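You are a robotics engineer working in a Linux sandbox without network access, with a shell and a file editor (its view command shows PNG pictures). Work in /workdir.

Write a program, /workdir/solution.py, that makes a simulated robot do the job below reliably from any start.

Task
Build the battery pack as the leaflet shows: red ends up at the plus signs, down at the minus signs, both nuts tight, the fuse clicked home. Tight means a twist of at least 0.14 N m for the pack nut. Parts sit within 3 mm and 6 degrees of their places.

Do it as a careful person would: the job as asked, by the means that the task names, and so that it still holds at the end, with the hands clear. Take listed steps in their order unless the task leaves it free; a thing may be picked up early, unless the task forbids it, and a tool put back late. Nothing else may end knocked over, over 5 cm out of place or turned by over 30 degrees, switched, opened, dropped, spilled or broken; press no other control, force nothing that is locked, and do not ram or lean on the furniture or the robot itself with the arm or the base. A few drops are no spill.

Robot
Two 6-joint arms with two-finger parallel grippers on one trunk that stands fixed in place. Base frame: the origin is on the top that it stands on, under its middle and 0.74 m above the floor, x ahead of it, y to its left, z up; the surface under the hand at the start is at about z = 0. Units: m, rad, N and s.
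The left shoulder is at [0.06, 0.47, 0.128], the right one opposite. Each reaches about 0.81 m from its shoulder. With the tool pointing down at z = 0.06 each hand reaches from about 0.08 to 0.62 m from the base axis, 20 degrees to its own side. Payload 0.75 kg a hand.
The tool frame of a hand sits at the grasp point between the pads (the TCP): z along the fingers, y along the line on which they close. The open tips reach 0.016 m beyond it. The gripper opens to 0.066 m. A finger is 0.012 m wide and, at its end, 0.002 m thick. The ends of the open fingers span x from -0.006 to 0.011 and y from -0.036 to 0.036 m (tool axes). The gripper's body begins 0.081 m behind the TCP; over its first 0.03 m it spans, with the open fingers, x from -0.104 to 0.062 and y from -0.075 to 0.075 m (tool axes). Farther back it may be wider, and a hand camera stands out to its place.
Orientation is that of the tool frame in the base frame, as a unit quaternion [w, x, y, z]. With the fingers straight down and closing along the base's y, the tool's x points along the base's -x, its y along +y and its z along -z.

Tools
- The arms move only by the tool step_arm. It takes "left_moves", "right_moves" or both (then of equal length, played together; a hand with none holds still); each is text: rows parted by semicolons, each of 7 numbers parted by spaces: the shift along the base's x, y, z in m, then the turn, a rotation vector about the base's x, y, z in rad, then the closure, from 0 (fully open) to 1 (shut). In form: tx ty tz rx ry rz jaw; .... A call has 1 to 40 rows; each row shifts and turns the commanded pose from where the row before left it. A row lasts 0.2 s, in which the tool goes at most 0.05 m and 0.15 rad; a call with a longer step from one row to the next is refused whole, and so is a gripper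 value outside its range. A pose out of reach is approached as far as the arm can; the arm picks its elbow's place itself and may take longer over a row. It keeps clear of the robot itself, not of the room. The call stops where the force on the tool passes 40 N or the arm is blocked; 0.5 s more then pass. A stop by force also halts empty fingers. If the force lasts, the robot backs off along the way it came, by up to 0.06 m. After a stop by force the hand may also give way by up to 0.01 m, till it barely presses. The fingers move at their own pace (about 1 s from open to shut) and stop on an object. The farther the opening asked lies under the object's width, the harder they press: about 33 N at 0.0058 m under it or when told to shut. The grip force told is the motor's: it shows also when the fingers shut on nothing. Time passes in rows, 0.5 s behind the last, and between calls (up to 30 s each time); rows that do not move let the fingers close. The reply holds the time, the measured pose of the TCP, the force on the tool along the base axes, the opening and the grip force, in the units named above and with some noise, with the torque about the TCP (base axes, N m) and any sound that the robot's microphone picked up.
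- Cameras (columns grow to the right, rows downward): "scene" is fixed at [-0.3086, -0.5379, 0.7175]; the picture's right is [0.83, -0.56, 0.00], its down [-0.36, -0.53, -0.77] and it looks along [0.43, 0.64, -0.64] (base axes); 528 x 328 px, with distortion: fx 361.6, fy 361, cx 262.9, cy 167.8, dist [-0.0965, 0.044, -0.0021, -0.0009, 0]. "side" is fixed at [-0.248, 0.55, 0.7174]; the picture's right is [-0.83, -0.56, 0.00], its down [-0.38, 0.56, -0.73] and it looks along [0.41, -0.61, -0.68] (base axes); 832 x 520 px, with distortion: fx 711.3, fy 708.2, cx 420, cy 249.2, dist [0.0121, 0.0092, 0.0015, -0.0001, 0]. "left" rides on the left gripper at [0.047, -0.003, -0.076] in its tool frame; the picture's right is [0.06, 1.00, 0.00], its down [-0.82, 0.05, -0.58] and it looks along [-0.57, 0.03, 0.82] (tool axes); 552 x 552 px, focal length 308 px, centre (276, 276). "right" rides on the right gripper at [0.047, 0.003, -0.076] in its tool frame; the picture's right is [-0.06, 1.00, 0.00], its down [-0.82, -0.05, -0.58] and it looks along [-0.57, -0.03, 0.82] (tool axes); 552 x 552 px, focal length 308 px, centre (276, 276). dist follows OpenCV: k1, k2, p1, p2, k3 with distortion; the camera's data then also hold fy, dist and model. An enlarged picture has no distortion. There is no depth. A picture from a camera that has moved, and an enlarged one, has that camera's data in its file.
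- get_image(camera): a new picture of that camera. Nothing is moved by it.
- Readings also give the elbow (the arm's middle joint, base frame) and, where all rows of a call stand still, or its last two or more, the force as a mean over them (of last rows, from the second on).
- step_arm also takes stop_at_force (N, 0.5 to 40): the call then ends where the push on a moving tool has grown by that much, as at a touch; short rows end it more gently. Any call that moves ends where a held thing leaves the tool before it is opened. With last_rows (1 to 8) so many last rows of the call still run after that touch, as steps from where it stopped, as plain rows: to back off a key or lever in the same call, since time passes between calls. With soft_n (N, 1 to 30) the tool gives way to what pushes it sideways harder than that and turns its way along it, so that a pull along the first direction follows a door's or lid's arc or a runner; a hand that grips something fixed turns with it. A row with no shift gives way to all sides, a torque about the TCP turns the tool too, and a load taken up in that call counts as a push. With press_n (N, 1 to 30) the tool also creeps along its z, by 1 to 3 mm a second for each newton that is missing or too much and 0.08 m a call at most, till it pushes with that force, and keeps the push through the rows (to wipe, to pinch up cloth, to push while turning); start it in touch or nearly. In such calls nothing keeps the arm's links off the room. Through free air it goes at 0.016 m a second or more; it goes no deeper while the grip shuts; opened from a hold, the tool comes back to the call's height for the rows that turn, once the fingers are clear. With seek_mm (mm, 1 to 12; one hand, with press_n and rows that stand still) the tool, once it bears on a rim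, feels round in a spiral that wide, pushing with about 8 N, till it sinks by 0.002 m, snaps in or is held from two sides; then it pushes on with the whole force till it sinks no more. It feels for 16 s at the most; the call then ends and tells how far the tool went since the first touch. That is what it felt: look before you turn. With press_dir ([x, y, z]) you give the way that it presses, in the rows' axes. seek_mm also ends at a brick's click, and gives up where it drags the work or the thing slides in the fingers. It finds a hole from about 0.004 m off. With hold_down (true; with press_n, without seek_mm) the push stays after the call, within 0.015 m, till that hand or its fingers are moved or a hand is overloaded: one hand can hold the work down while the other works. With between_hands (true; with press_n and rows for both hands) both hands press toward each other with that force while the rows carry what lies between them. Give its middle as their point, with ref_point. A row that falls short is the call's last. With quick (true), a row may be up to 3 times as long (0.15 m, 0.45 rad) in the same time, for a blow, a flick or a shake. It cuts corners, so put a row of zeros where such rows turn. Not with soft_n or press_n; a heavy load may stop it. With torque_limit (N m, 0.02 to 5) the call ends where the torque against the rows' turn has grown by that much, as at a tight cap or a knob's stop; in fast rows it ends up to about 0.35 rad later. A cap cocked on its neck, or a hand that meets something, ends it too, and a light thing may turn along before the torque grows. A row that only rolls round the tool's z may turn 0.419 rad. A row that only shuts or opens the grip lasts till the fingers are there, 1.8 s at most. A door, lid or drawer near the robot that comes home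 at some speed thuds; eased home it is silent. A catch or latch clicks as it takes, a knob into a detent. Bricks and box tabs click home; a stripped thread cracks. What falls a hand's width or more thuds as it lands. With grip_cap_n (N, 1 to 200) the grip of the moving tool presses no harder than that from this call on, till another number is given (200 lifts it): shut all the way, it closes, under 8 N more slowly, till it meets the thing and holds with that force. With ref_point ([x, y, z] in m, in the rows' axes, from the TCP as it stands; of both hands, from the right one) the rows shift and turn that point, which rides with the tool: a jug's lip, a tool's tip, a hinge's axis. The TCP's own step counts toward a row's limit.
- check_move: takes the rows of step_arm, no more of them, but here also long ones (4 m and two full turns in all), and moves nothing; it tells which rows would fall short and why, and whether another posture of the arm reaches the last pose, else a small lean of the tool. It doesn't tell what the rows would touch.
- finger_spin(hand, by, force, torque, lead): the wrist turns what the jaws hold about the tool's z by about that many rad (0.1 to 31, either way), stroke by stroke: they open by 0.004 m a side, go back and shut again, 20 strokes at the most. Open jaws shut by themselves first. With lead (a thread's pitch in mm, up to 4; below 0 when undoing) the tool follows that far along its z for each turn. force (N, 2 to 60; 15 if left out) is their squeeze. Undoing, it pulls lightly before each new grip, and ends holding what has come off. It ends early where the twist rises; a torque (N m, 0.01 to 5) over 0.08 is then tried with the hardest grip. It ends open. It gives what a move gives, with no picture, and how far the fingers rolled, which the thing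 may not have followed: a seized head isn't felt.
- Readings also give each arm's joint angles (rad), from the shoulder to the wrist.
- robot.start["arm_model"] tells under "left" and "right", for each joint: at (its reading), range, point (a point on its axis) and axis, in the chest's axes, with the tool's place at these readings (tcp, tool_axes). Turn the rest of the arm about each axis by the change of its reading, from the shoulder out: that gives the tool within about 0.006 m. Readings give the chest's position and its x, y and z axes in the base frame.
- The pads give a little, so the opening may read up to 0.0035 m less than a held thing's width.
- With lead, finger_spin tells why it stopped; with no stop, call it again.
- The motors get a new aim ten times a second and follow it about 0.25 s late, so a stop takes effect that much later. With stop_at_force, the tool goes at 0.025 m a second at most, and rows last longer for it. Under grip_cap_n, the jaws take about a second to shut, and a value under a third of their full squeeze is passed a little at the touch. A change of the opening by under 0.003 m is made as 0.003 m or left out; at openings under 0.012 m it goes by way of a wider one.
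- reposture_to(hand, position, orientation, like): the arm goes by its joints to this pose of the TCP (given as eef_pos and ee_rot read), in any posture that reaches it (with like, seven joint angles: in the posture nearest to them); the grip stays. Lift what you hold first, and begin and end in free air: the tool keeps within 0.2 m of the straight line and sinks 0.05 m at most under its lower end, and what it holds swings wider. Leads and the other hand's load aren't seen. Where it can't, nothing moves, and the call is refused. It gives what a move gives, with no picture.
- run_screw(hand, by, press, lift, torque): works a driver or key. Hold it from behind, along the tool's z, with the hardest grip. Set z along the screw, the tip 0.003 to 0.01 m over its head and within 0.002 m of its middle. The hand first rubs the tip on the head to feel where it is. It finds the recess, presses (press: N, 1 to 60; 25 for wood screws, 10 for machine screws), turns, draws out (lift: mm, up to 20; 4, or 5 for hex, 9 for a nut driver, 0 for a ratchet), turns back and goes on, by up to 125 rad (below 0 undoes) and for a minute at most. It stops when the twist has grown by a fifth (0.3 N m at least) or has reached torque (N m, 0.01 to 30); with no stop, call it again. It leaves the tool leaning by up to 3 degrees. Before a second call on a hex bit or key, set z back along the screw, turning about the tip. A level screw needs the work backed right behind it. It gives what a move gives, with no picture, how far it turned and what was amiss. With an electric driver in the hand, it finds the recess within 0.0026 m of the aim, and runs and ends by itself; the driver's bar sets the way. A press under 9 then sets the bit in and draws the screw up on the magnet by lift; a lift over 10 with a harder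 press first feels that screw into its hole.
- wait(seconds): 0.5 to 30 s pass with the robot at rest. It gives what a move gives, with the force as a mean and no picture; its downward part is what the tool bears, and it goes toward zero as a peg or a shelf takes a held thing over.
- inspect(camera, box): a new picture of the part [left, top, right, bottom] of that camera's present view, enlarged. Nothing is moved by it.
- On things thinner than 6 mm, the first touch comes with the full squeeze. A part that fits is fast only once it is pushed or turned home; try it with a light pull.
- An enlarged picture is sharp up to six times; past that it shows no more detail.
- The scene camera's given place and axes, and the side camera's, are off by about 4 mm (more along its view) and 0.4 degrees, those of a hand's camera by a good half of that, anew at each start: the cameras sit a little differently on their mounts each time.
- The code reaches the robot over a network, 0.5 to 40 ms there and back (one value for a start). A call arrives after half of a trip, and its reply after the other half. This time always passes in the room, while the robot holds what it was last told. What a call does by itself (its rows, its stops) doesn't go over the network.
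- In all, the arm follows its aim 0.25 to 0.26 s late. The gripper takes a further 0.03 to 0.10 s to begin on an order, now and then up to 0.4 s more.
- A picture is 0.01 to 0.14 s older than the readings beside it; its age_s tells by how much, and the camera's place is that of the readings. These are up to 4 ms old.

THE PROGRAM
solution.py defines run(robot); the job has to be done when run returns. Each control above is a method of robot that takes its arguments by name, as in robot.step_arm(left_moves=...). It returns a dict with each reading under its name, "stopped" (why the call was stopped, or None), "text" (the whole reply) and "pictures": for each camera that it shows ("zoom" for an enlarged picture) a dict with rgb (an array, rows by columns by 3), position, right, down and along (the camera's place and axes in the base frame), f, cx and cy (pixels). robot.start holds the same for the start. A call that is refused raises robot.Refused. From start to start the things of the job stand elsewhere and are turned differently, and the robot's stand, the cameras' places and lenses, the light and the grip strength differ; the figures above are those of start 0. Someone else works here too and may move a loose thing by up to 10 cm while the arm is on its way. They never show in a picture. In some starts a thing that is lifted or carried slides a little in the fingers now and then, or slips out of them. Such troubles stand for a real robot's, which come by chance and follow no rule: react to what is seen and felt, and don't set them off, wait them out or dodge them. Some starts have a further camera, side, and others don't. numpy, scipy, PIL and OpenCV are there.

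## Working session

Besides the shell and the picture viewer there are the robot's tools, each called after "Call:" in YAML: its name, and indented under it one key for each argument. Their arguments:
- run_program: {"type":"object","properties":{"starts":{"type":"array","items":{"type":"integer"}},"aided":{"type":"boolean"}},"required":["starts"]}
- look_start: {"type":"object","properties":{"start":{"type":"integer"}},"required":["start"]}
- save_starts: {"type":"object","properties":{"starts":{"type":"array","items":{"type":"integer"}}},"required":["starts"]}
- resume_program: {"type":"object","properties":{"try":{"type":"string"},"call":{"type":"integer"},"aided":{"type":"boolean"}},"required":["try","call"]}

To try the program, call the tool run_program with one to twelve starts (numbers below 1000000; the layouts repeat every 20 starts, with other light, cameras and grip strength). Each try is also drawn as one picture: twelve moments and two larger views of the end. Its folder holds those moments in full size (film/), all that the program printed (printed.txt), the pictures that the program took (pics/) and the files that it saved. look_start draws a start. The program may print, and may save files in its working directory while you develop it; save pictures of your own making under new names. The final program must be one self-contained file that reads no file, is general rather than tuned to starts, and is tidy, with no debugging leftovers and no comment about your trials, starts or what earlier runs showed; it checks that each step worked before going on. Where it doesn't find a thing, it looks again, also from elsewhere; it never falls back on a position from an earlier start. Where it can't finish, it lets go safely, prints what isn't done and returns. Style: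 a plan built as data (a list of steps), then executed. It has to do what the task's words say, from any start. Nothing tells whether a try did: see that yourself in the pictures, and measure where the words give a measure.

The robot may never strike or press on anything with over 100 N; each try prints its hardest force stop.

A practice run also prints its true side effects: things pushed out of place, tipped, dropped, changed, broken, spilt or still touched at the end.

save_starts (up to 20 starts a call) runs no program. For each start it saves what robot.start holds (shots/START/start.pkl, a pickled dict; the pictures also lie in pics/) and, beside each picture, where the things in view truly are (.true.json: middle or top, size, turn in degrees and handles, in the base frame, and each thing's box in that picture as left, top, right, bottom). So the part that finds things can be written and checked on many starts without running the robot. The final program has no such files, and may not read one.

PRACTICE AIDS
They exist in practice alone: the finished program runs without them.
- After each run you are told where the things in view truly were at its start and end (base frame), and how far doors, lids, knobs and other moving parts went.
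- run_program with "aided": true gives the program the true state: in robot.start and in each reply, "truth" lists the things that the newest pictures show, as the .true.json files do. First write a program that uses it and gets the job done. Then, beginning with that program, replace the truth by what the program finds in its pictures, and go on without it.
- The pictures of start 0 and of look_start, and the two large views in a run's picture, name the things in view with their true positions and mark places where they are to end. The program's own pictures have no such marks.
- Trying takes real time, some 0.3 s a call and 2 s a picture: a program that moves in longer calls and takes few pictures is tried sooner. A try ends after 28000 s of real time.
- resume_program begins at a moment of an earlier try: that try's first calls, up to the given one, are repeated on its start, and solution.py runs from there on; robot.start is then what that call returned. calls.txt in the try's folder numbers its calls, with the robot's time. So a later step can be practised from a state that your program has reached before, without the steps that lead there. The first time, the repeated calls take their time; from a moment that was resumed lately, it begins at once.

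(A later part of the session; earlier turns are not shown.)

```bash
cd /workdir/dev; wc -l src/*; cat src/a_geom.py src/d_body.py src/e_arm.py
```

```text
  106 src/a_geom.py
  228 src/b_shape.py
  157 src/c_fit.py
  111 src/d_body.py
  278 src/e_arm.py
  142 src/f_parts.py
  131 src/g_scene.py
  201 src/h_work.py
  222 src/i_hands.py
   60 src/j_job.py
 1636 total
import copy
import itertools

import cv2
import numpy as np
from scipy.spatial import ConvexHull
from scipy.spatial.transform import Rotation

MM = 1e-3
DEG = np.pi / 180
EX, EY, EZ = np.eye(3)


# ---------------------------------------------------------------- geometry

def rot(vector):
    return cv2.Rodrigues(np.array(vector, float))[0]


def rotvec(matrix):
    return Rotation.from_matrix(matrix).as_rotvec()


def pose(position=(0, 0, 0), matrix=np.eye(3)):
    T = np.eye(4)
    T[:3, :3], T[:3, 3] = matrix, position
    return T


def flat(x, y, z=0.0, yaw=0.0):
    return pose((x, y, z), rot(yaw * EZ))


def inv(T):
    return pose(-T[:3, :3].T @ T[:3, 3], T[:3, :3].T)


def apply(T, points):
    return np.asarray(points, float) @ T[:3, :3].T + T[:3, 3]


def nudge(six):
    return pose(six[:3], rot(six[3:]))


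def six_of(T):
    return np.r_[T[:3, 3], rotvec(T[:3, :3])]


def gap_between(A, B):
    """The shift and the turn, along the base's axes, that take pose A to pose B."""
    return np.r_[B[:3, 3] - A[:3, 3], rotvec(B[:3, :3] @ A[:3, :3].T)]


def twists(T, points, axes):
    """How a frame shifts and turns, along its own axes, when it is turned about each of these lines."""
    return np.vstack([T[:3, :3].T @ np.cross(axes, T[:3, 3] - points).T, T[:3, :3].T @ np.transpose(axes)])


def carried(T):
    """How a frame at T shifts and turns, along its own axes, with a nudge of the frame that carries it."""
    return np.hstack([np.vstack([T[:3, :3].T, np.zeros((3, 3))]), twists(T, np.zeros(3), np.eye(3))])


def shifted(T, shift):
    return pose(T[:3, 3] + shift, T[:3, :3])


def unit(v):
    return np.asarray(v, float) / max(np.linalg.norm(v), 1e-12)


def norm(v):
    return float(np.linalg.norm(v))


def wrap(angle):
    return (angle + np.pi) % (2 * np.pi) - np.pi


def yaw_of(T):
    return float(np.arctan2(T[1, 0], T[0, 0]))


def angle_between(a, b):
    return float(np.arccos(np.clip(unit(a) @ unit(b), -1, 1)))


def swing(a, b):
    """The least rotation that takes direction a to direction b."""
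    axis = np.cross(a, b)
    if norm(axis) < 1e-9:
        axis = np.cross(a, EX if abs(unit(a)[0]) < 0.9 else EY)
    return rot(unit(axis) * angle_between(a, b))


def between(A, B, share):
    turn = rotvec(B[:3, :3] @ A[:3, :3].T)
    return pose(A[:3, 3] + share * (B[:3, 3] - A[:3, 3]), rot(share * turn) @ A[:3, :3])


def fingers_down(yaw):
    """Tool axes with the fingers down and the hand's camera looking along yaw."""
    return rot(yaw * EZ) @ np.diag([-1.0, 1.0, -1.0])


# ---------------------------------------------------------------- the robot's body

JOINTS = [0, 1, 3, 4, 5, 6]
LOWEST = np.array([-3.0, -1.75, 0.1, -2.88, 0.33, -2.88])
HIGHEST = np.array([3.0, 1.16, 3.04, 2.88, 2.05, 2.88])
UPPER_ARM, FOREARM, HAND = np.array([0.05955, 0, 0.3]), 0.3, 0.1997
OPENING = 0.066
TIP = 0.016
PAD_MIDDLE = 0.0034
MOUNTS = {"left": nudge([0.047, -0.003, -0.076, -0.49044, -0.46129, 1.45982]),
          "right": nudge([0.047, 0.003, -0.076, -0.46907, -0.49763, 1.57467])}


def about_y(angle):
    c, s = np.cos(angle), np.sin(angle)
    return np.array([[c, 0, s], [0, 1, 0], [-s, 0, c]])


def about_z(angle):
    c, s = np.cos(angle), np.sin(angle)
    return np.array([[c, -s, 0], [s, c, 0], [0, 0, 1]])


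class Chain:
    """Kinematics of one arm: waist, shoulder, elbow, forearm roll, wrist pitch, wrist roll."""

    def __init__(self, side):
        self.sign = 1 if side == "left" else -1
        self.shoulder = np.array([0.06, 0.47 * self.sign, 0.128])

    def frames(self, q):
        """The tool's pose, and a point on each joint's axis with that axis."""
        upper = about_z(-self.sign * q[0]) @ about_y(q[1])
        fore = upper @ about_y(q[2])
        hand = fore @ about_z(-self.sign * q[3]) @ about_y(q[4])
        elbow = self.shoulder + upper @ UPPER_ARM
        wrist = elbow + FOREARM * fore[:, 2]
        points = np.array([self.shoulder, self.shoulder, elbow, wrist, wrist, wrist])
        axes = np.array([-self.sign * EZ, upper[:, 1], upper[:, 1], -self.sign * fore[:, 2], hand[:, 1],
                         -self.sign * hand[:, 2]])
        return pose(wrist + HAND * hand[:, 2], hand @ about_z(-self.sign * q[5])), points, axes

    def tool(self, q):
        return self.frames(q)[0]

    def jacobian(self, q, point=(0, 0, 0)):
        T, points, axes = self.frames(q)
        return np.vstack([np.cross(axes, apply(T, point) - points).T, axes.T])

    def solve(self, T):
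        """The joint angles for this pose, with the elbow up and the wrist bent forward, or None."""
        wrist = T[:3, 3] - HAND * T[:3, 2] - self.shoulder
        upper, bend = norm(UPPER_ARM), np.arctan2(UPPER_ARM[0], UPPER_ARM[2])
        cosine = (wrist @ wrist - upper ** 2 - FOREARM ** 2) / (2 * upper * FOREARM)
        if abs(cosine) > 0.96:
            return None
        heading, fold = np.arctan2(wrist[1], wrist[0]), np.arccos(cosine)
        lift = np.arctan2(norm(wrist[:2]), wrist[2]) - np.arctan2(FOREARM * np.sin(fold), upper + FOREARM * cosine)
        rest = (about_z(heading) @ about_y(lift + fold)).T @ T[:3, :3]
        first, pitch = np.arctan2(rest[1, 2], rest[0, 2]), np.arccos(np.clip(rest[2, 2], -1, 1))
        last = yaw_of((about_z(first) @ about_y(pitch)).T @ rest)
        q = np.array([-self.sign * heading, lift - bend, fold + bend, -self.sign * first, pitch, -self.sign * last])
        return q if np.all((q > LOWEST) & (q < HIGHEST)) else None

    def strain(self, q):
        """How awkward a posture is: it grows near the ends of the joints' ranges and of the arm's reach."""
        spare = np.minimum(q - LOWEST, HIGHEST - q)
        return float(np.sum(np.clip(1 - spare / 0.3, 0, 1) ** 2) + np.clip((1.2 - q[2]) / 0.5, 0, 2) ** 2)


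def finger_corners(width):
    """The corners of the three lengths of each finger (mm, tool frame)."""
    levels = ((16, -2, 9, 0, 2.5), (-14, -13.5, 15, 2.7, 15.5), (-38, -19, 20, 5.5, 28), (-81, -25, 28, 7, 42))
    rings = [[(x, y, z) for x in (x0, x1) for y in (y0, y1)] for z, x0, x1, y0, y1 in levels]
    return [(np.array(a + b) + (0, width / MM / 2, 0)) * (1, side, 1)
            for side in (-1, 1) for a, b in zip(rings, rings[1:])]


PALM = [box((-40, 40), (-75, 75), (-120, -81)), box((-108, -40), (-24, 24), (-150, -81)),
        box((35, 65), (-15, 15), (-110, -68)), box((-40, 40), (-40, 40), (-230, -120))]


class Hand:
    """A hand at one opening: its shape, what its fingers hide, and its skin with the room that each point needs."""

    made = {}

    def __init__(self, width):
        fingers = [Solid(corners) for corners in finger_corners(width)]
        self.shape = Shape(*fingers, *PALM)
        self.cover = Shape(*(Solid(c + 1.2 * np.sign(c - c.mean(0))) for c in finger_corners(width)))
        self.skin = np.vstack([piece.skin(gap * MM) for piece, gap in zip(self.shape.solids, (2.5, 5, 8) * 2 + (10,) * 4)])
        self.room = np.clip(0.08 * (0.006 - self.skin[:, 2]), 0, 0.008)

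    @classmethod
    def at(cls, width):
        key = int(round(width / MM))
        if key not in cls.made:
            cls.made[key] = cls(key * MM)
        return cls.made[key]


def finger_edges(width):
    """The edges of the finger ends that a hand's camera sees against whatever lies behind."""
    rows = []
    for side in (-1, 1):
        near, far, back, outer, root = ((x * MM, side * (width / 2 + y * MM), z * MM) for x, y, z in (
            (8.4, 0, 16), (-1.5, 0, 16), (-12.7, 3.2, -14), (8.4, 2.06, 16), (14.4, 14.9, -14)))
        rows += [straight_edge(near, far, -EZ, DARK, 0.7 * MM), straight_edge(far, back, EX + side * EY, DARK, 1.5 * MM),
                 straight_edge(outer, root, -EX - EZ, DARK, 1.5 * MM)]
    return Shape(Mark(np.vstack(rows)))
# ---------------------------------------------------------------- moving the arms

FAST, STEADY, SLOW = (0.036, 0.13), (0.016, 0.08), (0.004, 0.03)
JOINT_SCATTER = np.array([0.07, 0.12, 0.12, 0.1, 0.13, 0.12]) * DEG
STILL = np.array([0.015, 0.02, 0.03, 0.04, 0.04, 0.08]) * DEG


class Trouble(Exception):
    """Something did not go as planned."""


def told_camera(picture):
    axes = np.array([picture[name] for name in ("right", "down", "along")]).T
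    return pose(picture["position"], Rotation.from_matrix(axes).as_matrix())


class Arm:
    """One arm. Its joints stick within a band round their aim, so each aim leads the joint by half that band."""

    def __init__(self, robot, side):
        self.side, self.chain = side, Chain(side)
        self.offsets, self.mount, self.jaw = np.zeros(6), MOUNTS[side], 0.0
        self.load, self.grasp, self.grip = None, None, np.eye(4)
        lens = robot.start["pictures"][side]
        self.focus, self.centre, self.size = lens["f"], (lens["cx"], lens["cy"]), np.array(lens["rgb"].shape[1::-1])
        self.note(robot.start)
        self.told_mount = inv(self.chain.tool(self.read)) @ told_camera(lens)
        self.resync()

    def note(self, reply):
        w, x, y, z = reply[self.side + "_ee_rot"]
        self.read, self.width = np.array(reply[self.side + "_joint angles"])[JOINTS], reply[self.side + "_gripper_width"]
        self.locate(pose(reply[self.side + "_eef_pos"], Rotation.from_quat([x, y, z, w]).as_matrix()))

    def locate(self, told):
        """Refine the joints' readings by the tool's pose, which is told more finely."""
        trust = np.repeat([10.0, 0.7], 3)
        slopes = trust[:, None] * self.chain.jacobian(self.read)
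        error = trust * gap_between(self.chain.tool(self.read), told)
        self.read = self.read + np.linalg.solve(slopes.T @ slopes + np.eye(6), slopes.T @ error)
        if self.load:
            self.load.pose = self.tool @ self.grip

    def resync(self):
        """Take it that the aim is where the arm stands, as it is after a call that the robot steered itself."""
        self.aimed, self.aim, self.bias = self.read.copy(), self.chain.tool(self.read), np.zeros(6)

    @property
    def joints(self):
        return self.read + self.offsets

    @property
    def tool(self):
        return self.chain.tool(self.joints)

    @property
    def camera(self):
        return self.tool @ self.mount

    def outlook(self, tool, cover):
        """A blank picture from this hand's camera at a tool pose, which tells what would be in sight."""
        blank = dict(rgb=np.zeros((*self.size[::-1], 1)), f=self.focus, cx=self.centre[0], cy=self.centre[1])
        return View(blank, tool @ self.mount, [(Hand.at(self.width).cover, tool), *cover])

    def band(self, q):
        span = norm(self.chain.frames(q)[1][3, :2] - self.chain.shoulder[:2])
        return np.array([0.13, 0.45 + 1.35 * span, 0.45, 0.18, 0.22, 0.18]) * DEG

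    def line(self, goal, start=None):
        """Joint angles along the straight way to a pose, or None where it is out of reach."""
        path = [self.joints if start is None else start]
        here = self.chain.tool(path[0])
        way = gap_between(here, goal)
        count = int(max(norm(way[:3]) / 0.01, norm(way[3:]) / 0.08)) + 1
        for share in np.arange(1, count + 1) / count:
            q = self.chain.solve(between(here, goal, share))
            if q is None or np.abs(q - path[-1]).max() > 0.6:
                return None
            path.append(q)
        return path

    def sweep(self, goal, start=None):
        """Joint angles along the way to other joint angles."""
        start = self.joints if start is None else start
        return list(np.linspace(start, goal, int(np.abs(goal - start).max() / 0.05) + 2))

    def aims_for(self, path, pace):
        """One aim for each row, easing in and out, and the way in which each joint moves last."""
        path, tools = np.array(path), [self.chain.tool(q) for q in path]
        steps = [gap_between(a, b) for a, b in zip(tools, tools[1:])]
        rows = np.r_[0, np.cumsum([max(norm(s[:3]) / pace[0], norm(s[3:]) / pace[1], 1e-9) for s in steps])]
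        speeds = np.r_[0.5, np.ones(int(np.ceil(rows[-1] - 1.2))), 0.5, 0.2] if rows[-1] > 0.7 else np.array([2.0, 1.0])
        marks = np.r_[0, np.cumsum(speeds)] * rows[-1] / speeds.sum()
        stops = np.stack([np.interp(marks, rows, column) for column in path.T], axis=1)
        ways = np.sign(np.diff(stops, axis=0)) * (np.ptp(stops, axis=0) > STILL)
        return [q - self.offsets + self.bias + way * self.band(q) for q, way in zip(stops[1:], ways)], ways[-1]

    def rows_for(self, aims):
        rows = []
        for q in aims:
            goal = self.chain.tool(q)
            way = gap_between(self.aim, goal)
            for left in range(int(max(norm(way[:3]) / 0.048, norm(way[3:]) / 0.145)) + 1, 0, -1):
                step = np.round(gap_between(self.aim, goal) / left, 4)
                self.aim = pose(self.aim[:3, 3] + step[:3], rot(step[3:]) @ self.aim[:3, :3])
                rows.append(step)
            self.aimed = q
        return rows

    def learn(self, before, ways):
        """Move the middle of each joint's band to fit how far the joint now lies behind its aim."""
        lag, band = self.aimed - self.read, self.band(self.joints)
        moved = ways * (self.read - before)
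        gain = np.where(moved > 3 * DEG, 0.9, np.where(moved > 0.05 * DEG, 0.6, 0.0))
        self.bias += gain * (lag - ways * band - self.bias)
        self.bias = np.clip(self.bias, lag - 1.15 * band, lag + 1.15 * band)

    def correction(self, goal, point, slack):
        """The step of as few joints as will bring a point of the tool to its place, the tool nearly to its pose."""
        error = gap_between(self.tool @ pose(point), goal @ pose(point)) / slack
        slopes = self.chain.jacobian(self.joints, point) / slack[:, None]
        best = (np.inf, None)
        for used in map(np.array, itertools.product((0.0, 1.0), repeat=6)):
            some = slopes * used
            step = np.linalg.solve(some.T @ some + 25 * np.eye(6), some.T @ error)
            cost = np.sum((error - some @ step) ** 2) + 0.4 * np.sum((some * JOINT_SCATTER) ** 2)
            best = min(best, (cost, step), key=lambda pair: pair[0])
        return best[1]


class Body:
    """Both arms, and the calls that move them."""

    def __init__(self, robot):
        self.robot, self.reply = robot, robot.start
        self.left, self.right = self.arms = Arm(robot, "left"), Arm(robot, "right")

    def other(self, arm):
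        return self.right if arm is self.left else self.left

    def call(self, control, **arguments):
        try:
            self.reply = getattr(self.robot, control)(**arguments)
        except self.robot.Refused as refusal:
            raise Trouble(f"{control} was refused: {refusal}") from refusal
        for arm in self.arms:
            arm.note(self.reply)
        return self.reply

    def play(self, rows, **options):
        """Play rows (by arm) together; tells why they were stopped, if they were."""
        count = max(len(some) for some in rows.values())
        for first in range(0, count, 40):
            texts = {}
            for arm, some in rows.items():
                some = (list(some) + [np.zeros(6)] * count)[first:min(count, first + 40)]
                texts[arm.side + "_moves"] = ";".join(" ".join(f"{x:.4f}" for x in (*row, arm.jaw)) for row in some)
            reply = self.call("step_arm", **texts, **options)
            if reply["stopped"] or "out of reach" in reply["text"]:
                for arm in rows:
                    arm.resync()
                return reply["stopped"] or "out of reach"
        return None

    def follow(self, routes, pace=FAST, free=True):
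        """Move arms along routes (paths of joint angles, one after another); free: they touch nothing at the end."""
        rows, ends = {}, {}
        for arm, route in routes.items():
            plans = [arm.aims_for(path, pace) for path in route]
            rows[arm] = arm.rows_for([aim for aims, _ in plans for aim in aims])
            ends[arm] = route[-1][0] - arm.offsets, plans[-1][1]
        stopped = self.play(rows)
        if stopped:
            raise Trouble(f"a move was stopped: {stopped}")
        for arm in routes if free else ():
            arm.learn(*ends[arm])

    def straight(self, arm, goal, pace=STEADY, free=True):
        path = arm.line(goal)
        if path is None:
            raise Trouble(f"the {arm.side} arm does not reach")
        self.follow({arm: [path]}, pace, free)

    def settle(self, arm, goal, point=(0, 0, 0), within=(0.5, 0.5, 1.5), turn=(0.6, 0.6, 0.6), tries=5):
        """Correct the pose in free air till a point of the tool is within so many mm, and the tool within degrees."""
        slack = np.r_[np.array(within) * MM, np.array(turn) * DEG]
        for _ in range(tries):
            if norm(gap_between(arm.tool @ pose(point), goal @ pose(point)) / slack) < 1.25:
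                break
            self.follow({arm: [[arm.joints, arm.joints + arm.correction(goal, point, slack)]]}, STEADY)
            trace("settle", gap_between(arm.tool @ pose(point), goal @ pose(point)) * np.repeat([1e3, 57.3], 3))  #dev

    def set_jaw(self, arm, width, **options):
        arm.jaw = float(np.clip(1 - width / OPENING, 0, 1))
        self.play({arm: [np.zeros(6)]}, **options)

    def view(self, arm, points=None):
        """A picture from a hand's camera, enlarged to hold the given points."""
        box = None
        if points is not None:
            local = apply(inv(arm.camera), points)
            depth = np.maximum(local[:, 2:], 0.01)
            pixels = np.clip(arm.centre + arm.focus * local[:, :2] / depth, 0, arm.size)
            least = max(arm.size.min() / 4, 0.085 * arm.focus / depth.mean())
            side = int(min(max(1.15 * np.ptp(pixels, axis=0).max() + 20, least), arm.size.min()))
            corner = np.clip((pixels.min(0) + pixels.max(0) - side) / 2, 0, arm.size - side).astype(int)
            if side < 0.85 * arm.size.min():
                box = [int(x) for x in (*corner, *(corner + side))]
        if box:
            picture = self.robot.inspect(camera=arm.side, box=box)["pictures"]["zoom"]
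        else:
            picture = self.robot.get_image(camera=arm.side)["pictures"][arm.side]
        trace("   cam", gap_between(arm.chain.tool(arm.read), told_camera(picture) @ inv(arm.told_mount)) * np.repeat([1e3, 57.3], 3))  #dev
        return View(picture, arm.camera, [(Hand.at(each.width).cover if each is arm else Hand.at(each.width).shape,
                                           each.tool) for each in self.arms])


class Calibration:
    """Finds the arms' joint offsets and camera mounts from sightings of the fingers and of one standing thing."""

    SPREAD = np.r_[np.tile(np.r_[np.array([0.7, 0.7, 0.7, 4, 4, 4]) * DEG, [2.5 * MM] * 3, [0.25 * DEG] * 3], 2), 1, 1, 1]
    FLOOR = np.diag(np.square([0.15 * MM] * 3 + [0.12 * DEG] * 3))

    def __init__(self, arms):
        self.arms, self.fingers, self.sightings, self.pictures = arms, [], [], []
        self.values = np.zeros(27)

    @property
    def thing(self):
        return flat(*self.values[24:26], 0, self.values[26])

    def weight(self, found):
        return np.linalg.inv(4 * np.linalg.inv(found.information + 1e-3 * np.eye(6)) + self.FLOOR)

    def has_fingers(self, arm):
        return any(sighting[0] is arm for sighting in self.fingers)

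    def add_fingers(self, arm, view, found):
        self.fingers.append((arm, None, inv(view.camera) @ found.pose, self.weight(found)))

    def add(self, arm, view, found):
        if not self.sightings:
            self.values[24:] = *found.pose[:2, 3], yaw_of(found.pose)
        self.sightings.append((arm, arm.read, inv(view.camera) @ found.pose, self.weight(found)))
        self.pictures.append((view, found))

    def review(self, shape, spread):
        """Fit each picture again, starting from where all the sightings together put the thing."""
        for k, ((arm, read, _, _), (view, old)) in enumerate(zip(self.sightings, self.pictures)):
            expected = view.camera @ inv(arm.chain.tool(read + arm.offsets) @ arm.mount) @ self.thing
            found = fit(view, shape, expected, spread)
            trace("  review", old.merit, found.merit)  #dev
            if found.merit > old.merit:
                self.sightings[k] = arm, read, inv(view.camera) @ found.pose, self.weight(found)

    def solve(self):
        """Fit all sightings and set the arms; tells the worst misfit, in standard deviations."""
        for turn in range(10):
            prior = np.r_[self.values[:24], 0, 0, 0]
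            stiffness, pull, worst = np.diag(self.SPREAD ** -2), -prior / self.SPREAD ** 2, 0
            for arm, read, seen, weight in self.fingers + self.sightings:
                first, slopes = 12 * self.arms.index(arm), np.zeros((6, 27))
                expected = inv(MOUNTS[arm.side] @ nudge(self.values[first + 6:first + 12]))
                if read is not None:
                    tool, points, axes = arm.chain.frames(read + self.values[first:first + 6])
                    expected = expected @ inv(tool) @ self.thing
                    slopes[:, first:first + 6] = -twists(self.thing, points, axes)
                    slopes[:3, 24:26], slopes[5, 26] = self.thing[:2, :3].T, 1
                slopes[:, first + 6:first + 12] = -carried(expected)
                error = six_of(inv(expected) @ seen)
                worst = max(worst, np.sqrt(error @ weight @ error))
                weight = weight / (1 + (error @ weight @ error) / 9 * (turn > 3))
                stiffness += slopes.T @ weight @ slopes
                pull += slopes.T @ weight @ error
            self.values += np.linalg.solve(stiffness, pull)
        for arm, values in zip(self.arms, self.values[:24].reshape(2, 12)):
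            arm.offsets, arm.mount = values[:6].copy(), MOUNTS[arm.side] @ nudge(values[6:])
        return worst
```

```bash
cd /workdir/dev; cat src/h_work.py src/i_hands.py
```

```text
# ---------------------------------------------------------------- travelling and looking

STAND_OFF = 0.04
TRAVEL_ROOM, WIDE_ROOM = 0.006, 0.02
# Places to look from, for the left hand (the right one's are mirrored): position, yaw and pitch in degrees.
OVERVIEWS = [((0.25, 0.18, 0.3), 0, 0), ((0.07, 0.18, 0.3), 0, 0)]
SIDE_VIEWS = [((0.16, 0.27, 0.2), -70, 10), ((0.3, 0.27, 0.22), -110, 10), ((0.2, 0.04, 0.22), 60, 0),
              ((0.1, 0.1, 0.24), -130, 0), ((0.3, 0.36, 0.25), 0, 0), ((0.0, 0.22, 0.25), -150, 0)]
HOLDER_VIEWS = [((0.0, 0.12, 0.155), -90, 34), ((0.03, 0.07, 0.16), -126, 0), ((-0.06, 0.04, 0.16), -23, 0)]


def backed(T, distance):
    return T @ pose((0, 0, -distance))


def raised(T, height):
    return shifted(T, height * EZ)


def level(T):
    return flat(*T[:2, 3], 0, yaw_of(T))


def looking(arm, position, yaw, pitch, origin=(0, 0, 0)):
    """A tool pose with the fingers down, leaning forward by pitch, mirrored for the right hand."""
    sign = arm.chain.sign
    return pose(np.array(position) * (1, sign, 1) + origin,
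                about_z(sign * yaw * DEG) @ about_y(-pitch * DEG) @ fingers_down(0))


class Traveller(Body):
    """The robot with what it knows of the table: it finds clear ways and looks for things."""

    def __init__(self, robot):
        super().__init__(robot)
        self.scene = Scene()
        self.holder = self.scene.holder

    def room(self, arm, tool, width, without=(), load=None, apart=None):
        """The spare room round a hand at a tool pose, and round a load given as (thing, grip).

        apart is the other hand as (tool pose, width); without it that hand is taken to be out of the way.
        """
        hand = Hand.at(width)
        points, needs = hand.skin, hand.room
        if load:
            points = np.vstack([points, apply(load[1], load[0].kind.skin)])
            needs, without = np.r_[needs, np.zeros(len(load[0].kind.skin))], (*without, load[0])
        points = apply(tool, points)
        distance = self.scene.distance(points, without)
        if apart:
            distance = np.minimum(distance, Hand.at(apart[1]).shape.distance(apply(inv(apart[0]), points)))
        return float(np.min(distance - needs))

    def room_at(self, arm, q, width):
        other, load = self.other(arm), (arm.load, arm.grip) if arm.load else None
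        return self.room(arm, arm.chain.tool(q), width, load=load, apart=(other.tool, other.width))

    def routes(self, arm, goal):
        """Ways to some joint angles: direct, by way of higher places, and by way of the arm's resting place."""
        yield [arm.sweep(goal)]
        here, there = arm.tool, arm.chain.tool(goal)
        for by_rest, height in itertools.product((0, 1), (0.1, 0.14, 0.18, 0.23, 0.3)):
            up = arm.line(raised(here, max(0.0, height - here[2, 3])))
            down = arm.line(raised(there, max(0.0, height - there[2, 3])), goal)
            if up and down:
                stops = [up[-1], *[self.resting(arm)] * by_rest, down[-1]]
                paths = [up, *(arm.sweep(b, a) for a, b in zip(stops, stops[1:])), down[::-1]]
                yield [path for path in paths if np.abs(path[-1] - path[0]).max() > 0.004] or paths

    def travel(self, arm, goal, opening=None, make_way=True):
        """Take a hand to a pose by a clear way, its empty fingers going to an opening; the other hand makes way."""
        q = arm.chain.solve(goal)
        if q is None:
            raise Trouble(f"the {arm.side} arm does not reach")
        other, width = self.other(arm), max(arm.width, opening or 0)
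        if make_way and (norm((other.tool - goal)[:2, 3]) < 0.25 or other.tool[1, 3] * other.chain.sign < 0.08):
            self.rest(other)
        ends = [(arm.chain.tool(end), min(TRAVEL_ROOM, self.room_at(arm, end, width) - 0.001)) for end in (arm.joints, q)]

        def needed(stop, most):
            tool = arm.chain.tool(stop)
            return min(most, *(room + 0.15 * max(0.0, norm((tool - T)[:3, 3]) - 0.02) for T, room in ends))

        for most in (WIDE_ROOM, TRAVEL_ROOM):
            for route in self.routes(arm, q):
                if all(self.room_at(arm, stop, width) >= needed(stop, most) for path in route for stop in path[1:]):
                    if opening:
                        arm.jaw = 1 - opening / OPENING
                    return self.follow({arm: route})
        raise Trouble(f"no way is clear for the {arm.side} hand")

    def resting(self, arm):
        return arm.chain.solve(looking(arm, (0.15, 0.26, 0.24), -40, 0))

    def rest(self, arm):
        if np.abs(arm.joints - self.resting(arm)).max() > 0.1:
            self.travel(arm, arm.chain.tool(self.resting(arm)), make_way=False)

    def tour(self, places, arms):
        """Pictures from each place that an arm can get to."""
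        for place, arm in itertools.product(places, arms):
            try:
                self.travel(arm, looking(arm, *place), None if arm.load else OPENING)
            except Trouble:
                continue
            yield arm, self.view(arm)

    def sight_fingers(self, calibration, arm, view):
        edges, bare, along = finger_edges(arm.width), copy.copy(view), view.camera[:3, 2]
        bare.cover = []
        guesses = snap(bare, edges, [shifted(arm.tool, along * depth * MM) for depth in (-6, -3, 0, 3, 6)], 0.008, along)
        found = best_of(fit(bare, edges, T, (4, 4, 4, 0.3, 0.3, 0.3), arm.tool) for T in guesses)
        keep("fingers", bare, [(edges, found.pose)])  #dev
        if found.share > 0.8:
            calibration.add_fingers(arm, view, found)

    def calibrate(self):
        """Find the arms' true joint angles and cameras from pictures of their fingers and of the holder."""
        calibration, holder, rough = Calibration(self.arms), self.holder, (30, 30, 20, 4, 4, 20)
        holder.sure = False
        for arm, view in self.tour(OVERVIEWS + SIDE_VIEWS, self.arms):
            if not calibration.has_fingers(arm):
                self.sight_fingers(calibration, arm, view)
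            self.scene.search(view, HOLDER, rough)
            if holder.sure and all(map(calibration.has_fingers, self.arms)):
                break
        else:
            raise Trouble("the holder or the fingers are not seen")
        holder.pose, misfit = level(holder.pose), np.inf
        for arm in self.arms:
            reach = 0.05
            for place in HOLDER_VIEWS:
                self.travel(arm, looking(arm, *place, origin=holder.pose[:3, 3]))
                view = self.view(arm, np.vstack([holder.corners + step * reach for step in (EX + EY, -EX - EY, EX - EY, EY - EX)]))
                found = refine(view, holder.shape, [holder.pose @ flat(0, 0, 0, turn * DEG) for turn in range(-8, 9, 4)], reach, rough)
                keep("calibrate", view, [(holder.shape, found.pose)])  #dev
                if found.merit < 0.55:
                    raise Trouble("the holder is not where it was")
                calibration.add(arm, view, found)
                misfit, holder.pose, reach = calibration.solve(), calibration.thing, 0.02
                trace("  calibrate", arm.side, found.share, found.count, "misfit", misfit, arm.offsets / DEG, holder.pose[:2, 3] / MM)  #dev
        calibration.review(holder.shape, rough)
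        misfit, holder.pose = calibration.solve(), calibration.thing
        trace("  reviewed", misfit, holder.pose[:2, 3] / MM)  #dev
        if misfit > 6:
            raise Trouble("the pictures of the holder disagree")

    def survey(self, *wanted):
        """Find all things anew; look on from other places while one of the wanted kinds is not found."""
        scene, held = self.scene, [arm.load for arm in self.arms]
        for thing in scene.things:
            thing.sure = thing in held or (thing.sure and thing.kind in WHITE_THINGS)
        views = [view for _, view in self.tour(OVERVIEWS, self.arms)]
        if not all(map(scene.found, WHITE_THINGS)):
            scene.find_white_things(views)
        others = self.tour(SIDE_VIEWS, self.arms[::-1])
        while views:
            for kind, view in itertools.product((self.holder.kind, *LOOSE), views):
                scene.search(view, kind)
            for view in views:  #dev
                keep("survey", view, [(t.shape, t.pose) for t in scene.things if t.sure])  #dev
            lacking = [kind for kind in wanted if len(scene.found(kind)) < len(scene.all(kind))]
            views = [view for _, view in itertools.islice(others, 1 if lacking or not self.holder.sure else 0)]
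        if not self.holder.sure or not scene.found(LEAFLET):
            raise Trouble("the holder or the leaflet is not seen")
        scene.floor = 0.0

    def sight(self, arm, thing, view=None, reach=0.008, spread=None):
        """Measure from near by where a thing lies."""
        kind, last = thing.kind, level(thing.pose) if thing is self.holder else thing.pose
        view = view or self.view(arm, thing.corners)
        view = view.behind(self.scene.cover(thing))
        guesses = [pose(last[:3, 3], about_z(turn * DEG) @ last[:3, :3]) for turn in (0, -3, 3, -7, 7)]
        found = refine(view, kind.shape, guesses, reach, spread or kind.spread)
        trace("  sight", str(thing), found.share, found.count, "moved", gap_between(thing.pose, found.pose) * np.repeat([1e3, 57.3], 3), found.pose[:3, 3] / MM)  #dev
        keep("sight " + str(thing), view, [(kind.shape, found.pose)])  #dev
        thing.sure = found.merit > 0.4
        if not thing.sure:
            raise Trouble(f"the {thing} is not where it was")
        thing.pose = found.pose
        for holding in self.arms:
            if holding.load is thing:
                holding.grip = inv(holding.tool) @ found.pose
        return found

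    def sight_load(self, arm, view=None):
        """Measure how a thing sits in the fingers."""
        thing, tool = arm.load, arm.tool
        view = view or self.view(arm, thing.corners)
        pinch = tool @ pose((0, 0, TIP - arm.grasp.depth / 2))
        for reach, turns in ((0.002, (0,)), (0.012, range(-30, 31, 5))):
            guesses = [pinch @ pose(matrix=about_y(turn * DEG)) @ inv(pinch) @ thing.pose for turn in turns]
            found = refine(view, thing.shape, guesses, reach, (2, 2, 0.5, 1.5, 1, 3), tool[:3, [2, 0, 1]])
            if found.merit > 0.55:
                break
        trace("  in hand", str(thing), found.share, found.count, "off", (np.kron(np.eye(2), tool[:3, :3].T) @ gap_between(thing.pose, found.pose)) * np.repeat([1e3, 57.3], 3), arm.width)  #dev
        keep("in hand " + str(thing), view, [(thing.shape, found.pose)])  #dev
        if found.merit < 0.35:
            raise Trouble(f"the {thing} is not seen in the fingers")
        thing.pose, arm.grip = found.pose, inv(tool) @ found.pose
# ---------------------------------------------------------------- picking up, handing over and setting down

class Seat:
    """Where a part goes in the holder's frame (mm): its pose, how far it slides in, and how far it may fall."""

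    def __init__(self, kind, position, matrix=np.eye(3), depth=0.0, drops=(0,)):
        self.kind, self.pose = kind, pose(np.array(position) * MM, matrix)
        self.depth, self.drops = depth * MM, [drop * MM for drop in drops]


class Handler(Traveller):
    """The robot as it takes hold of things and brings them to their seats."""

    def released(self, grasp):
        return min(OPENING, grasp.width + 0.005)

    def placements(self, arm, thing, grasp, grip, seat):
        """The ways to seat a thing that is held like this: (cost, turn about the seat's axis, drop), the best first."""
        ways = []
        for turn in thing.kind.turns:
            tool = level(self.holder.pose) @ seat.pose @ turn @ inv(grip)
            qs = [arm.chain.solve(raised(tool, rise)) for rise in (0, seat.depth + 0.03)] if tool[2, 2] < -0.85 else [None]
            if any(q is None for q in qs):
                continue
            for drop in seat.drops:
                room = self.room(arm, raised(tool, drop), self.released(grasp), [thing])
                if room > -0.001:
                    cost = arm.chain.strain(qs[1]) + 0.2 * abs(qs[1][5]) + drop / 0.004 + max(0.0, 1 - room / 0.002)
                    ways.append((cost, turn, drop))
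                    break
        return sorted(ways, key=lambda way: way[0])

    def picks(self, things):
        """The ways to pick up one of these things: (cost, thing, arm, grasp), the best first."""
        ways = []
        for thing, arm in itertools.product(things, self.arms):
            for grasp in thing.kind.grasps:
                tool = thing.pose @ grasp.pose
                qs = [arm.chain.solve(backed(tool, back)) for back in (0, STAND_OFF)] if tool[2, 2] < -0.7 else [None]
                if any(q is None for q in qs):
                    continue
                room = min(self.room(arm, backed(tool, back), grasp.opening, [thing]) for back in (0, 0.02))
                if room > -0.0015:
                    cost = grasp.cost + arm.chain.strain(qs[1]) + 0.2 * abs(qs[1][5]) + 2 * max(0.0, 1 - room / 0.003)
                    ways.append((cost + 2 * (1 + tool[2, 2]), thing, arm, grasp))
        return sorted(ways, key=lambda way: way[0])

    def meetings(self, giver, thing, grip, seat):
        """The ways to pass a thing to the other hand for seating: (cost, giver's tool, taker's grasp), the best first."""
        taker, ways = self.other(giver), []
        at_seat = self.holder.pose @ seat.pose
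        grasps = [grasp for grasp in thing.kind.grasps if (at_seat @ grasp.pose)[2, 2] < -0.97]
        for grasp in grasps[::max(1, len(grasps) // 8)]:
            apart = apply(grip @ grasp.pose, Hand.at(grasp.opening).skin)
            if Hand.at(grasp.opening).shape.distance(apart).min() < 0.0005:
                continue
            for x, z, heading, pitch, roll in itertools.product((0.13, 0.19, 0.25), (0.17, 0.21), (-90, -65, -115),
                                                                (90, 60, 45), range(0, 360, 45)):
                tool = looking(taker, (x, 0.02, z), heading, pitch) @ flat(0, 0, 0, roll * DEG)
                offered = tool @ inv(grasp.pose) @ inv(grip)
                mine = giver.chain.solve(offered)
                theirs = None if mine is None else taker.chain.solve(backed(tool, STAND_OFF / 2))
                if theirs is not None:
                    cost = giver.chain.strain(mine) + taker.chain.strain(theirs) + 5 * z + grasp.cost \
                        + 0.12 * np.sum(np.abs(np.r_[mine[[3, 5]], theirs[[3, 5]]]))
                    ways.append((cost, offered, grasp, tool))
        for cost, offered, grasp, tool in sorted(ways, key=lambda way: way[0])[:200]:
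            if all(arm.chain.solve(backed(T, back)) is not None
                   and self.room(arm, backed(T, back), grasp.opening, [thing]) > TRAVEL_ROOM
                   for arm, T in ((giver, offered), (taker, tool)) for back in (0, STAND_OFF)) \
                    and self.placements(taker, thing, grasp, inv(grasp.pose), seat):
                yield cost, offered, grasp

    def close_on(self, arm, thing, grasp):
        """From its stand-off, look at a thing, move in and shut the fingers on it."""
        other = self.other(arm)
        for _ in range(3):
            before = thing.pose
            self.sight(arm, thing, spread=(5, 5, 5, 3, 3, 3) if other.load is thing else None)
            if norm(gap_between(before @ grasp.pose, thing.pose @ grasp.pose)[:3]) < 0.006:
                break
            self.straight(arm, backed(thing.pose @ grasp.pose, STAND_OFF))
        goal = thing.pose @ grasp.pose
        self.straight(arm, backed(goal, grasp.depth + 0.005))
        self.settle(arm, backed(goal, grasp.depth + 0.005), (0, 0, TIP), (1.2, 1.2, 1.5), (1.2, 1.2, 1.5), 3)
        self.straight(arm, goal, SLOW, free=False)
        self.settle(arm, goal, (0, 0, TIP), (1.0, 1.0, 1.0), (1.0, 1.0, 1.5), 2)
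        self.set_jaw(arm, 0)
        trace("  closed on", str(thing), arm.side, arm.width, gap_between(arm.tool, goal) * np.repeat([1e3, 57.3], 3))  #dev
        if not self.holds(arm, grasp):
            self.set_jaw(arm, grasp.opening)
            self.straight(arm, backed(arm.tool, STAND_OFF))
            thing.sure = other.load is thing
            raise Trouble(f"the fingers missed the {thing}")
        arm.load, arm.grasp, arm.grip = thing, grasp, inv(arm.tool) @ thing.pose
        arm.grip[1, 3] = inv(grasp.pose)[1, 3]

    def holds(self, arm, grasp):
        return -0.004 < arm.width - grasp.width < 0.002

    def let_go(self, arm, opening):
        arm.load = None
        self.set_jaw(arm, opening)

    def pick(self, thing, arm, grasp):
        trace("pick", str(thing), arm.side, thing.pose[:3, 3] / MM, "yaw", yaw_of(thing.pose @ grasp.pose) / DEG)  #dev
        self.travel(arm, backed(thing.pose @ grasp.pose, STAND_OFF), grasp.opening)
        self.close_on(arm, thing, grasp)
        self.straight(arm, raised(arm.tool, 0.03))
        if not self.holds(arm, grasp):
            raise Trouble(f"the {thing} slipped out")

    def hand_over(self, giver, seat):
        taker, thing = self.other(giver), giver.load
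        _, offered, grasp = next(self.meetings(giver, thing, giver.grip, seat), (None, None, None))
        if grasp is None:
            raise Trouble(f"the {thing} cannot be handed over")
        trace("hand over", offered[:3, 3] / MM, offered[:3, 2], giver.chain.solve(offered) / DEG, taker.chain.solve(offered @ giver.grip @ grasp.pose) / DEG)  #dev
        self.travel(giver, offered)
        self.travel(taker, backed(thing.pose @ grasp.pose, STAND_OFF), grasp.opening, make_way=False)
        self.close_on(taker, thing, grasp)
        self.let_go(giver, giver.grasp.opening)
        self.straight(giver, backed(giver.tool, STAND_OFF))
        return taker

    def fetch(self, seat):
        """Get a part for a seat into a hand that can put it there."""
        arm = next((arm for arm in self.arms if arm.load), None)
        if arm is None:
            if not self.scene.found(seat.kind):
                self.survey(seat.kind)
            picks = self.picks(self.scene.found(seat.kind))
            picks.sort(key=lambda way: way[0] + 10 * norm((way[1].pose - self.holder.pose)[:2, 3]))
            tried = {}
            for way in picks:
                _, thing, arm, grasp = way
                key = (arm, round((seat.pose @ grasp.pose)[2, 2], 1), grasp if len(thing.kind.turns) < 3 else None)
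                if key not in tried:
                    tried[key] = way, bool(self.placements(arm, thing, grasp, inv(grasp.pose), seat))
            direct = (way for way, seats in tried.values() if seats)
            passed = (way for way in picks[:6] if any(self.meetings(way[2], way[1], inv(way[3].pose), seat)))
            _, thing, arm, grasp = next(itertools.chain(direct, passed), (None,) * 4)
            if thing is None:
                raise Trouble(f"no {seat.kind.name} can be picked up")
            self.pick(thing, arm, grasp)
        if not self.placements(arm, arm.load, arm.grasp, arm.grip, seat):
            arm = self.hand_over(arm, seat)
        return arm

    def free_spots(self, thing):
        """Poses on the bare table in which a thing has room all round."""
        rest = thing.kind.rests[0][0]
        rest = raised(rest, -apply(rest, thing.shape.corners)[:, 2].min())
        for x, y, yaw in itertools.product(np.arange(-0.04, 0.45, 0.02), np.arange(-0.36, 0.37, 0.02), range(0, 360, 30)):
            yield flat(x, y, 0, yaw * DEG) @ rest

    def set_down(self, arm, T):
        """Put the load down at a pose on the table."""
        thing = arm.load
        self.travel(arm, raised(T @ inv(arm.grip), 0.025))
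        self.straight(arm, raised(T @ inv(arm.grip), -0.002), SLOW, free=False)
        self.let_go(arm, arm.grasp.opening)
        thing.pose = T
        self.straight(arm, raised(arm.tool, STAND_OFF + 0.01))
        self.sight(arm, thing)

    def line_up(self, arm, seat):
        """Bring the load over its seat, and measure the holder and the grip; tells the seated tool pose and the drop."""
        thing, holder = arm.load, self.holder
        _, turn, _ = self.placements(arm, thing, arm.grasp, arm.grip, seat)[0]
        over = raised(holder.pose @ seat.pose @ turn @ inv(arm.grip), seat.depth + 0.022)
        views = []
        for x, y, z in itertools.product((0, 0.03, -0.03), (0, 0.035, -0.035, 0.07, -0.07), (0, 0.03)):
            tool = over @ pose((x, y, -z))
            if arm.chain.solve(tool) is not None and self.room(arm, tool, arm.width, load=(thing, arm.grip)) > TRAVEL_ROOM:
                view = arm.outlook(tool, [(thing.shape, tool @ arm.grip)])
                views.append((view.exposure(holder.shape, holder.pose) - 2.5 * norm((x, y, z)), tool))
        self.travel(arm, max(views, key=lambda pair: pair[0], default=(0, over))[1])
        self.sight_load(arm)
        self.sight(arm, holder)
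        ways = self.placements(arm, thing, arm.grasp, arm.grip, seat)
        if not ways:
            raise Trouble(f"the {thing} sits badly in the fingers")
        _, turn, drop = min(ways, key=lambda way: way[0] + 3 * norm(rotvec((way[1] @ inv(turn))[:3, :3])))
        return holder.pose @ seat.pose @ turn @ inv(arm.grip), drop

    def enter(self, arm, goal, depth, inward=0.007):
        """Come down to where the load begins to slide in, depth above goal, and a little into it; tells if it went."""
        lead = apply(inv(goal), np.r_[apply(goal, arm.grip[:3, 3])[:2], apply(goal @ arm.grip, arm.load.shape.corners)[:, 2].min()])
        self.straight(arm, raised(goal, depth + 0.012))
        self.straight(arm, raised(goal, depth + 0.004), SLOW)
        self.settle(arm, raised(goal, depth + 0.004), lead, (0.4, 0.4, 1.5), (0.6, 0.6, 0.4))
        trace("  over", gap_between(arm.tool @ pose(lead), raised(goal, depth + 0.004) @ pose(lead)) * np.repeat([1e3, 57.3], 3))  #dev
        self.straight(arm, raised(goal, depth - inward), SLOW, free=False)
        trace("  entered", gap_between(arm.tool @ pose(lead), raised(goal, depth - inward) @ pose(lead)) * np.repeat([1e3, 57.3], 3))  #dev
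        return arm.tool[2, 3] < goal[2, 3] + depth - inward / 2

    def slide_in(self, seat):
        """Bring a part, slide it into its seat, let go and see that it sits."""
        arm = self.fetch(seat)
        thing = arm.load
        for _ in range(4):
            goal, drop = self.line_up(arm, seat)
            if self.enter(arm, goal, seat.depth):
                self.straight(arm, raised(goal, drop), SLOW, free=False)
                trace("  down", drop, gap_between(arm.tool, raised(goal, drop)) * np.repeat([1e3, 57.3], 3))  #dev
                if arm.tool[2, 3] < goal[2, 3] + seat.depth / 2:
                    break
            keep("stuck", self.view(arm), [])  #dev
            self.straight(arm, raised(goal, seat.depth + 0.015))
        else:
            raise Trouble(f"the {thing} does not go in")
        self.let_go(arm, self.released(arm.grasp))
        self.straight(arm, raised(arm.tool, seat.depth + 0.025))
        self.set_jaw(arm, OPENING)
        thing.pose = goal @ arm.grip
        view = self.view(arm, np.vstack([self.holder.corners, thing.corners]))
        self.sight(arm, self.holder, view)
        self.sight(arm, thing, view, spread=(2, 2, 8, 2, 2, 2))
        trace("  seated", six_of(inv(seat.pose) @ inv(self.holder.pose) @ thing.pose) * np.repeat([1e3, 57.3], 3))  #dev
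        self.holder.kind = self.holder.kind.joined(thing.kind, seat.pose)
        self.scene.things.remove(thing)
```

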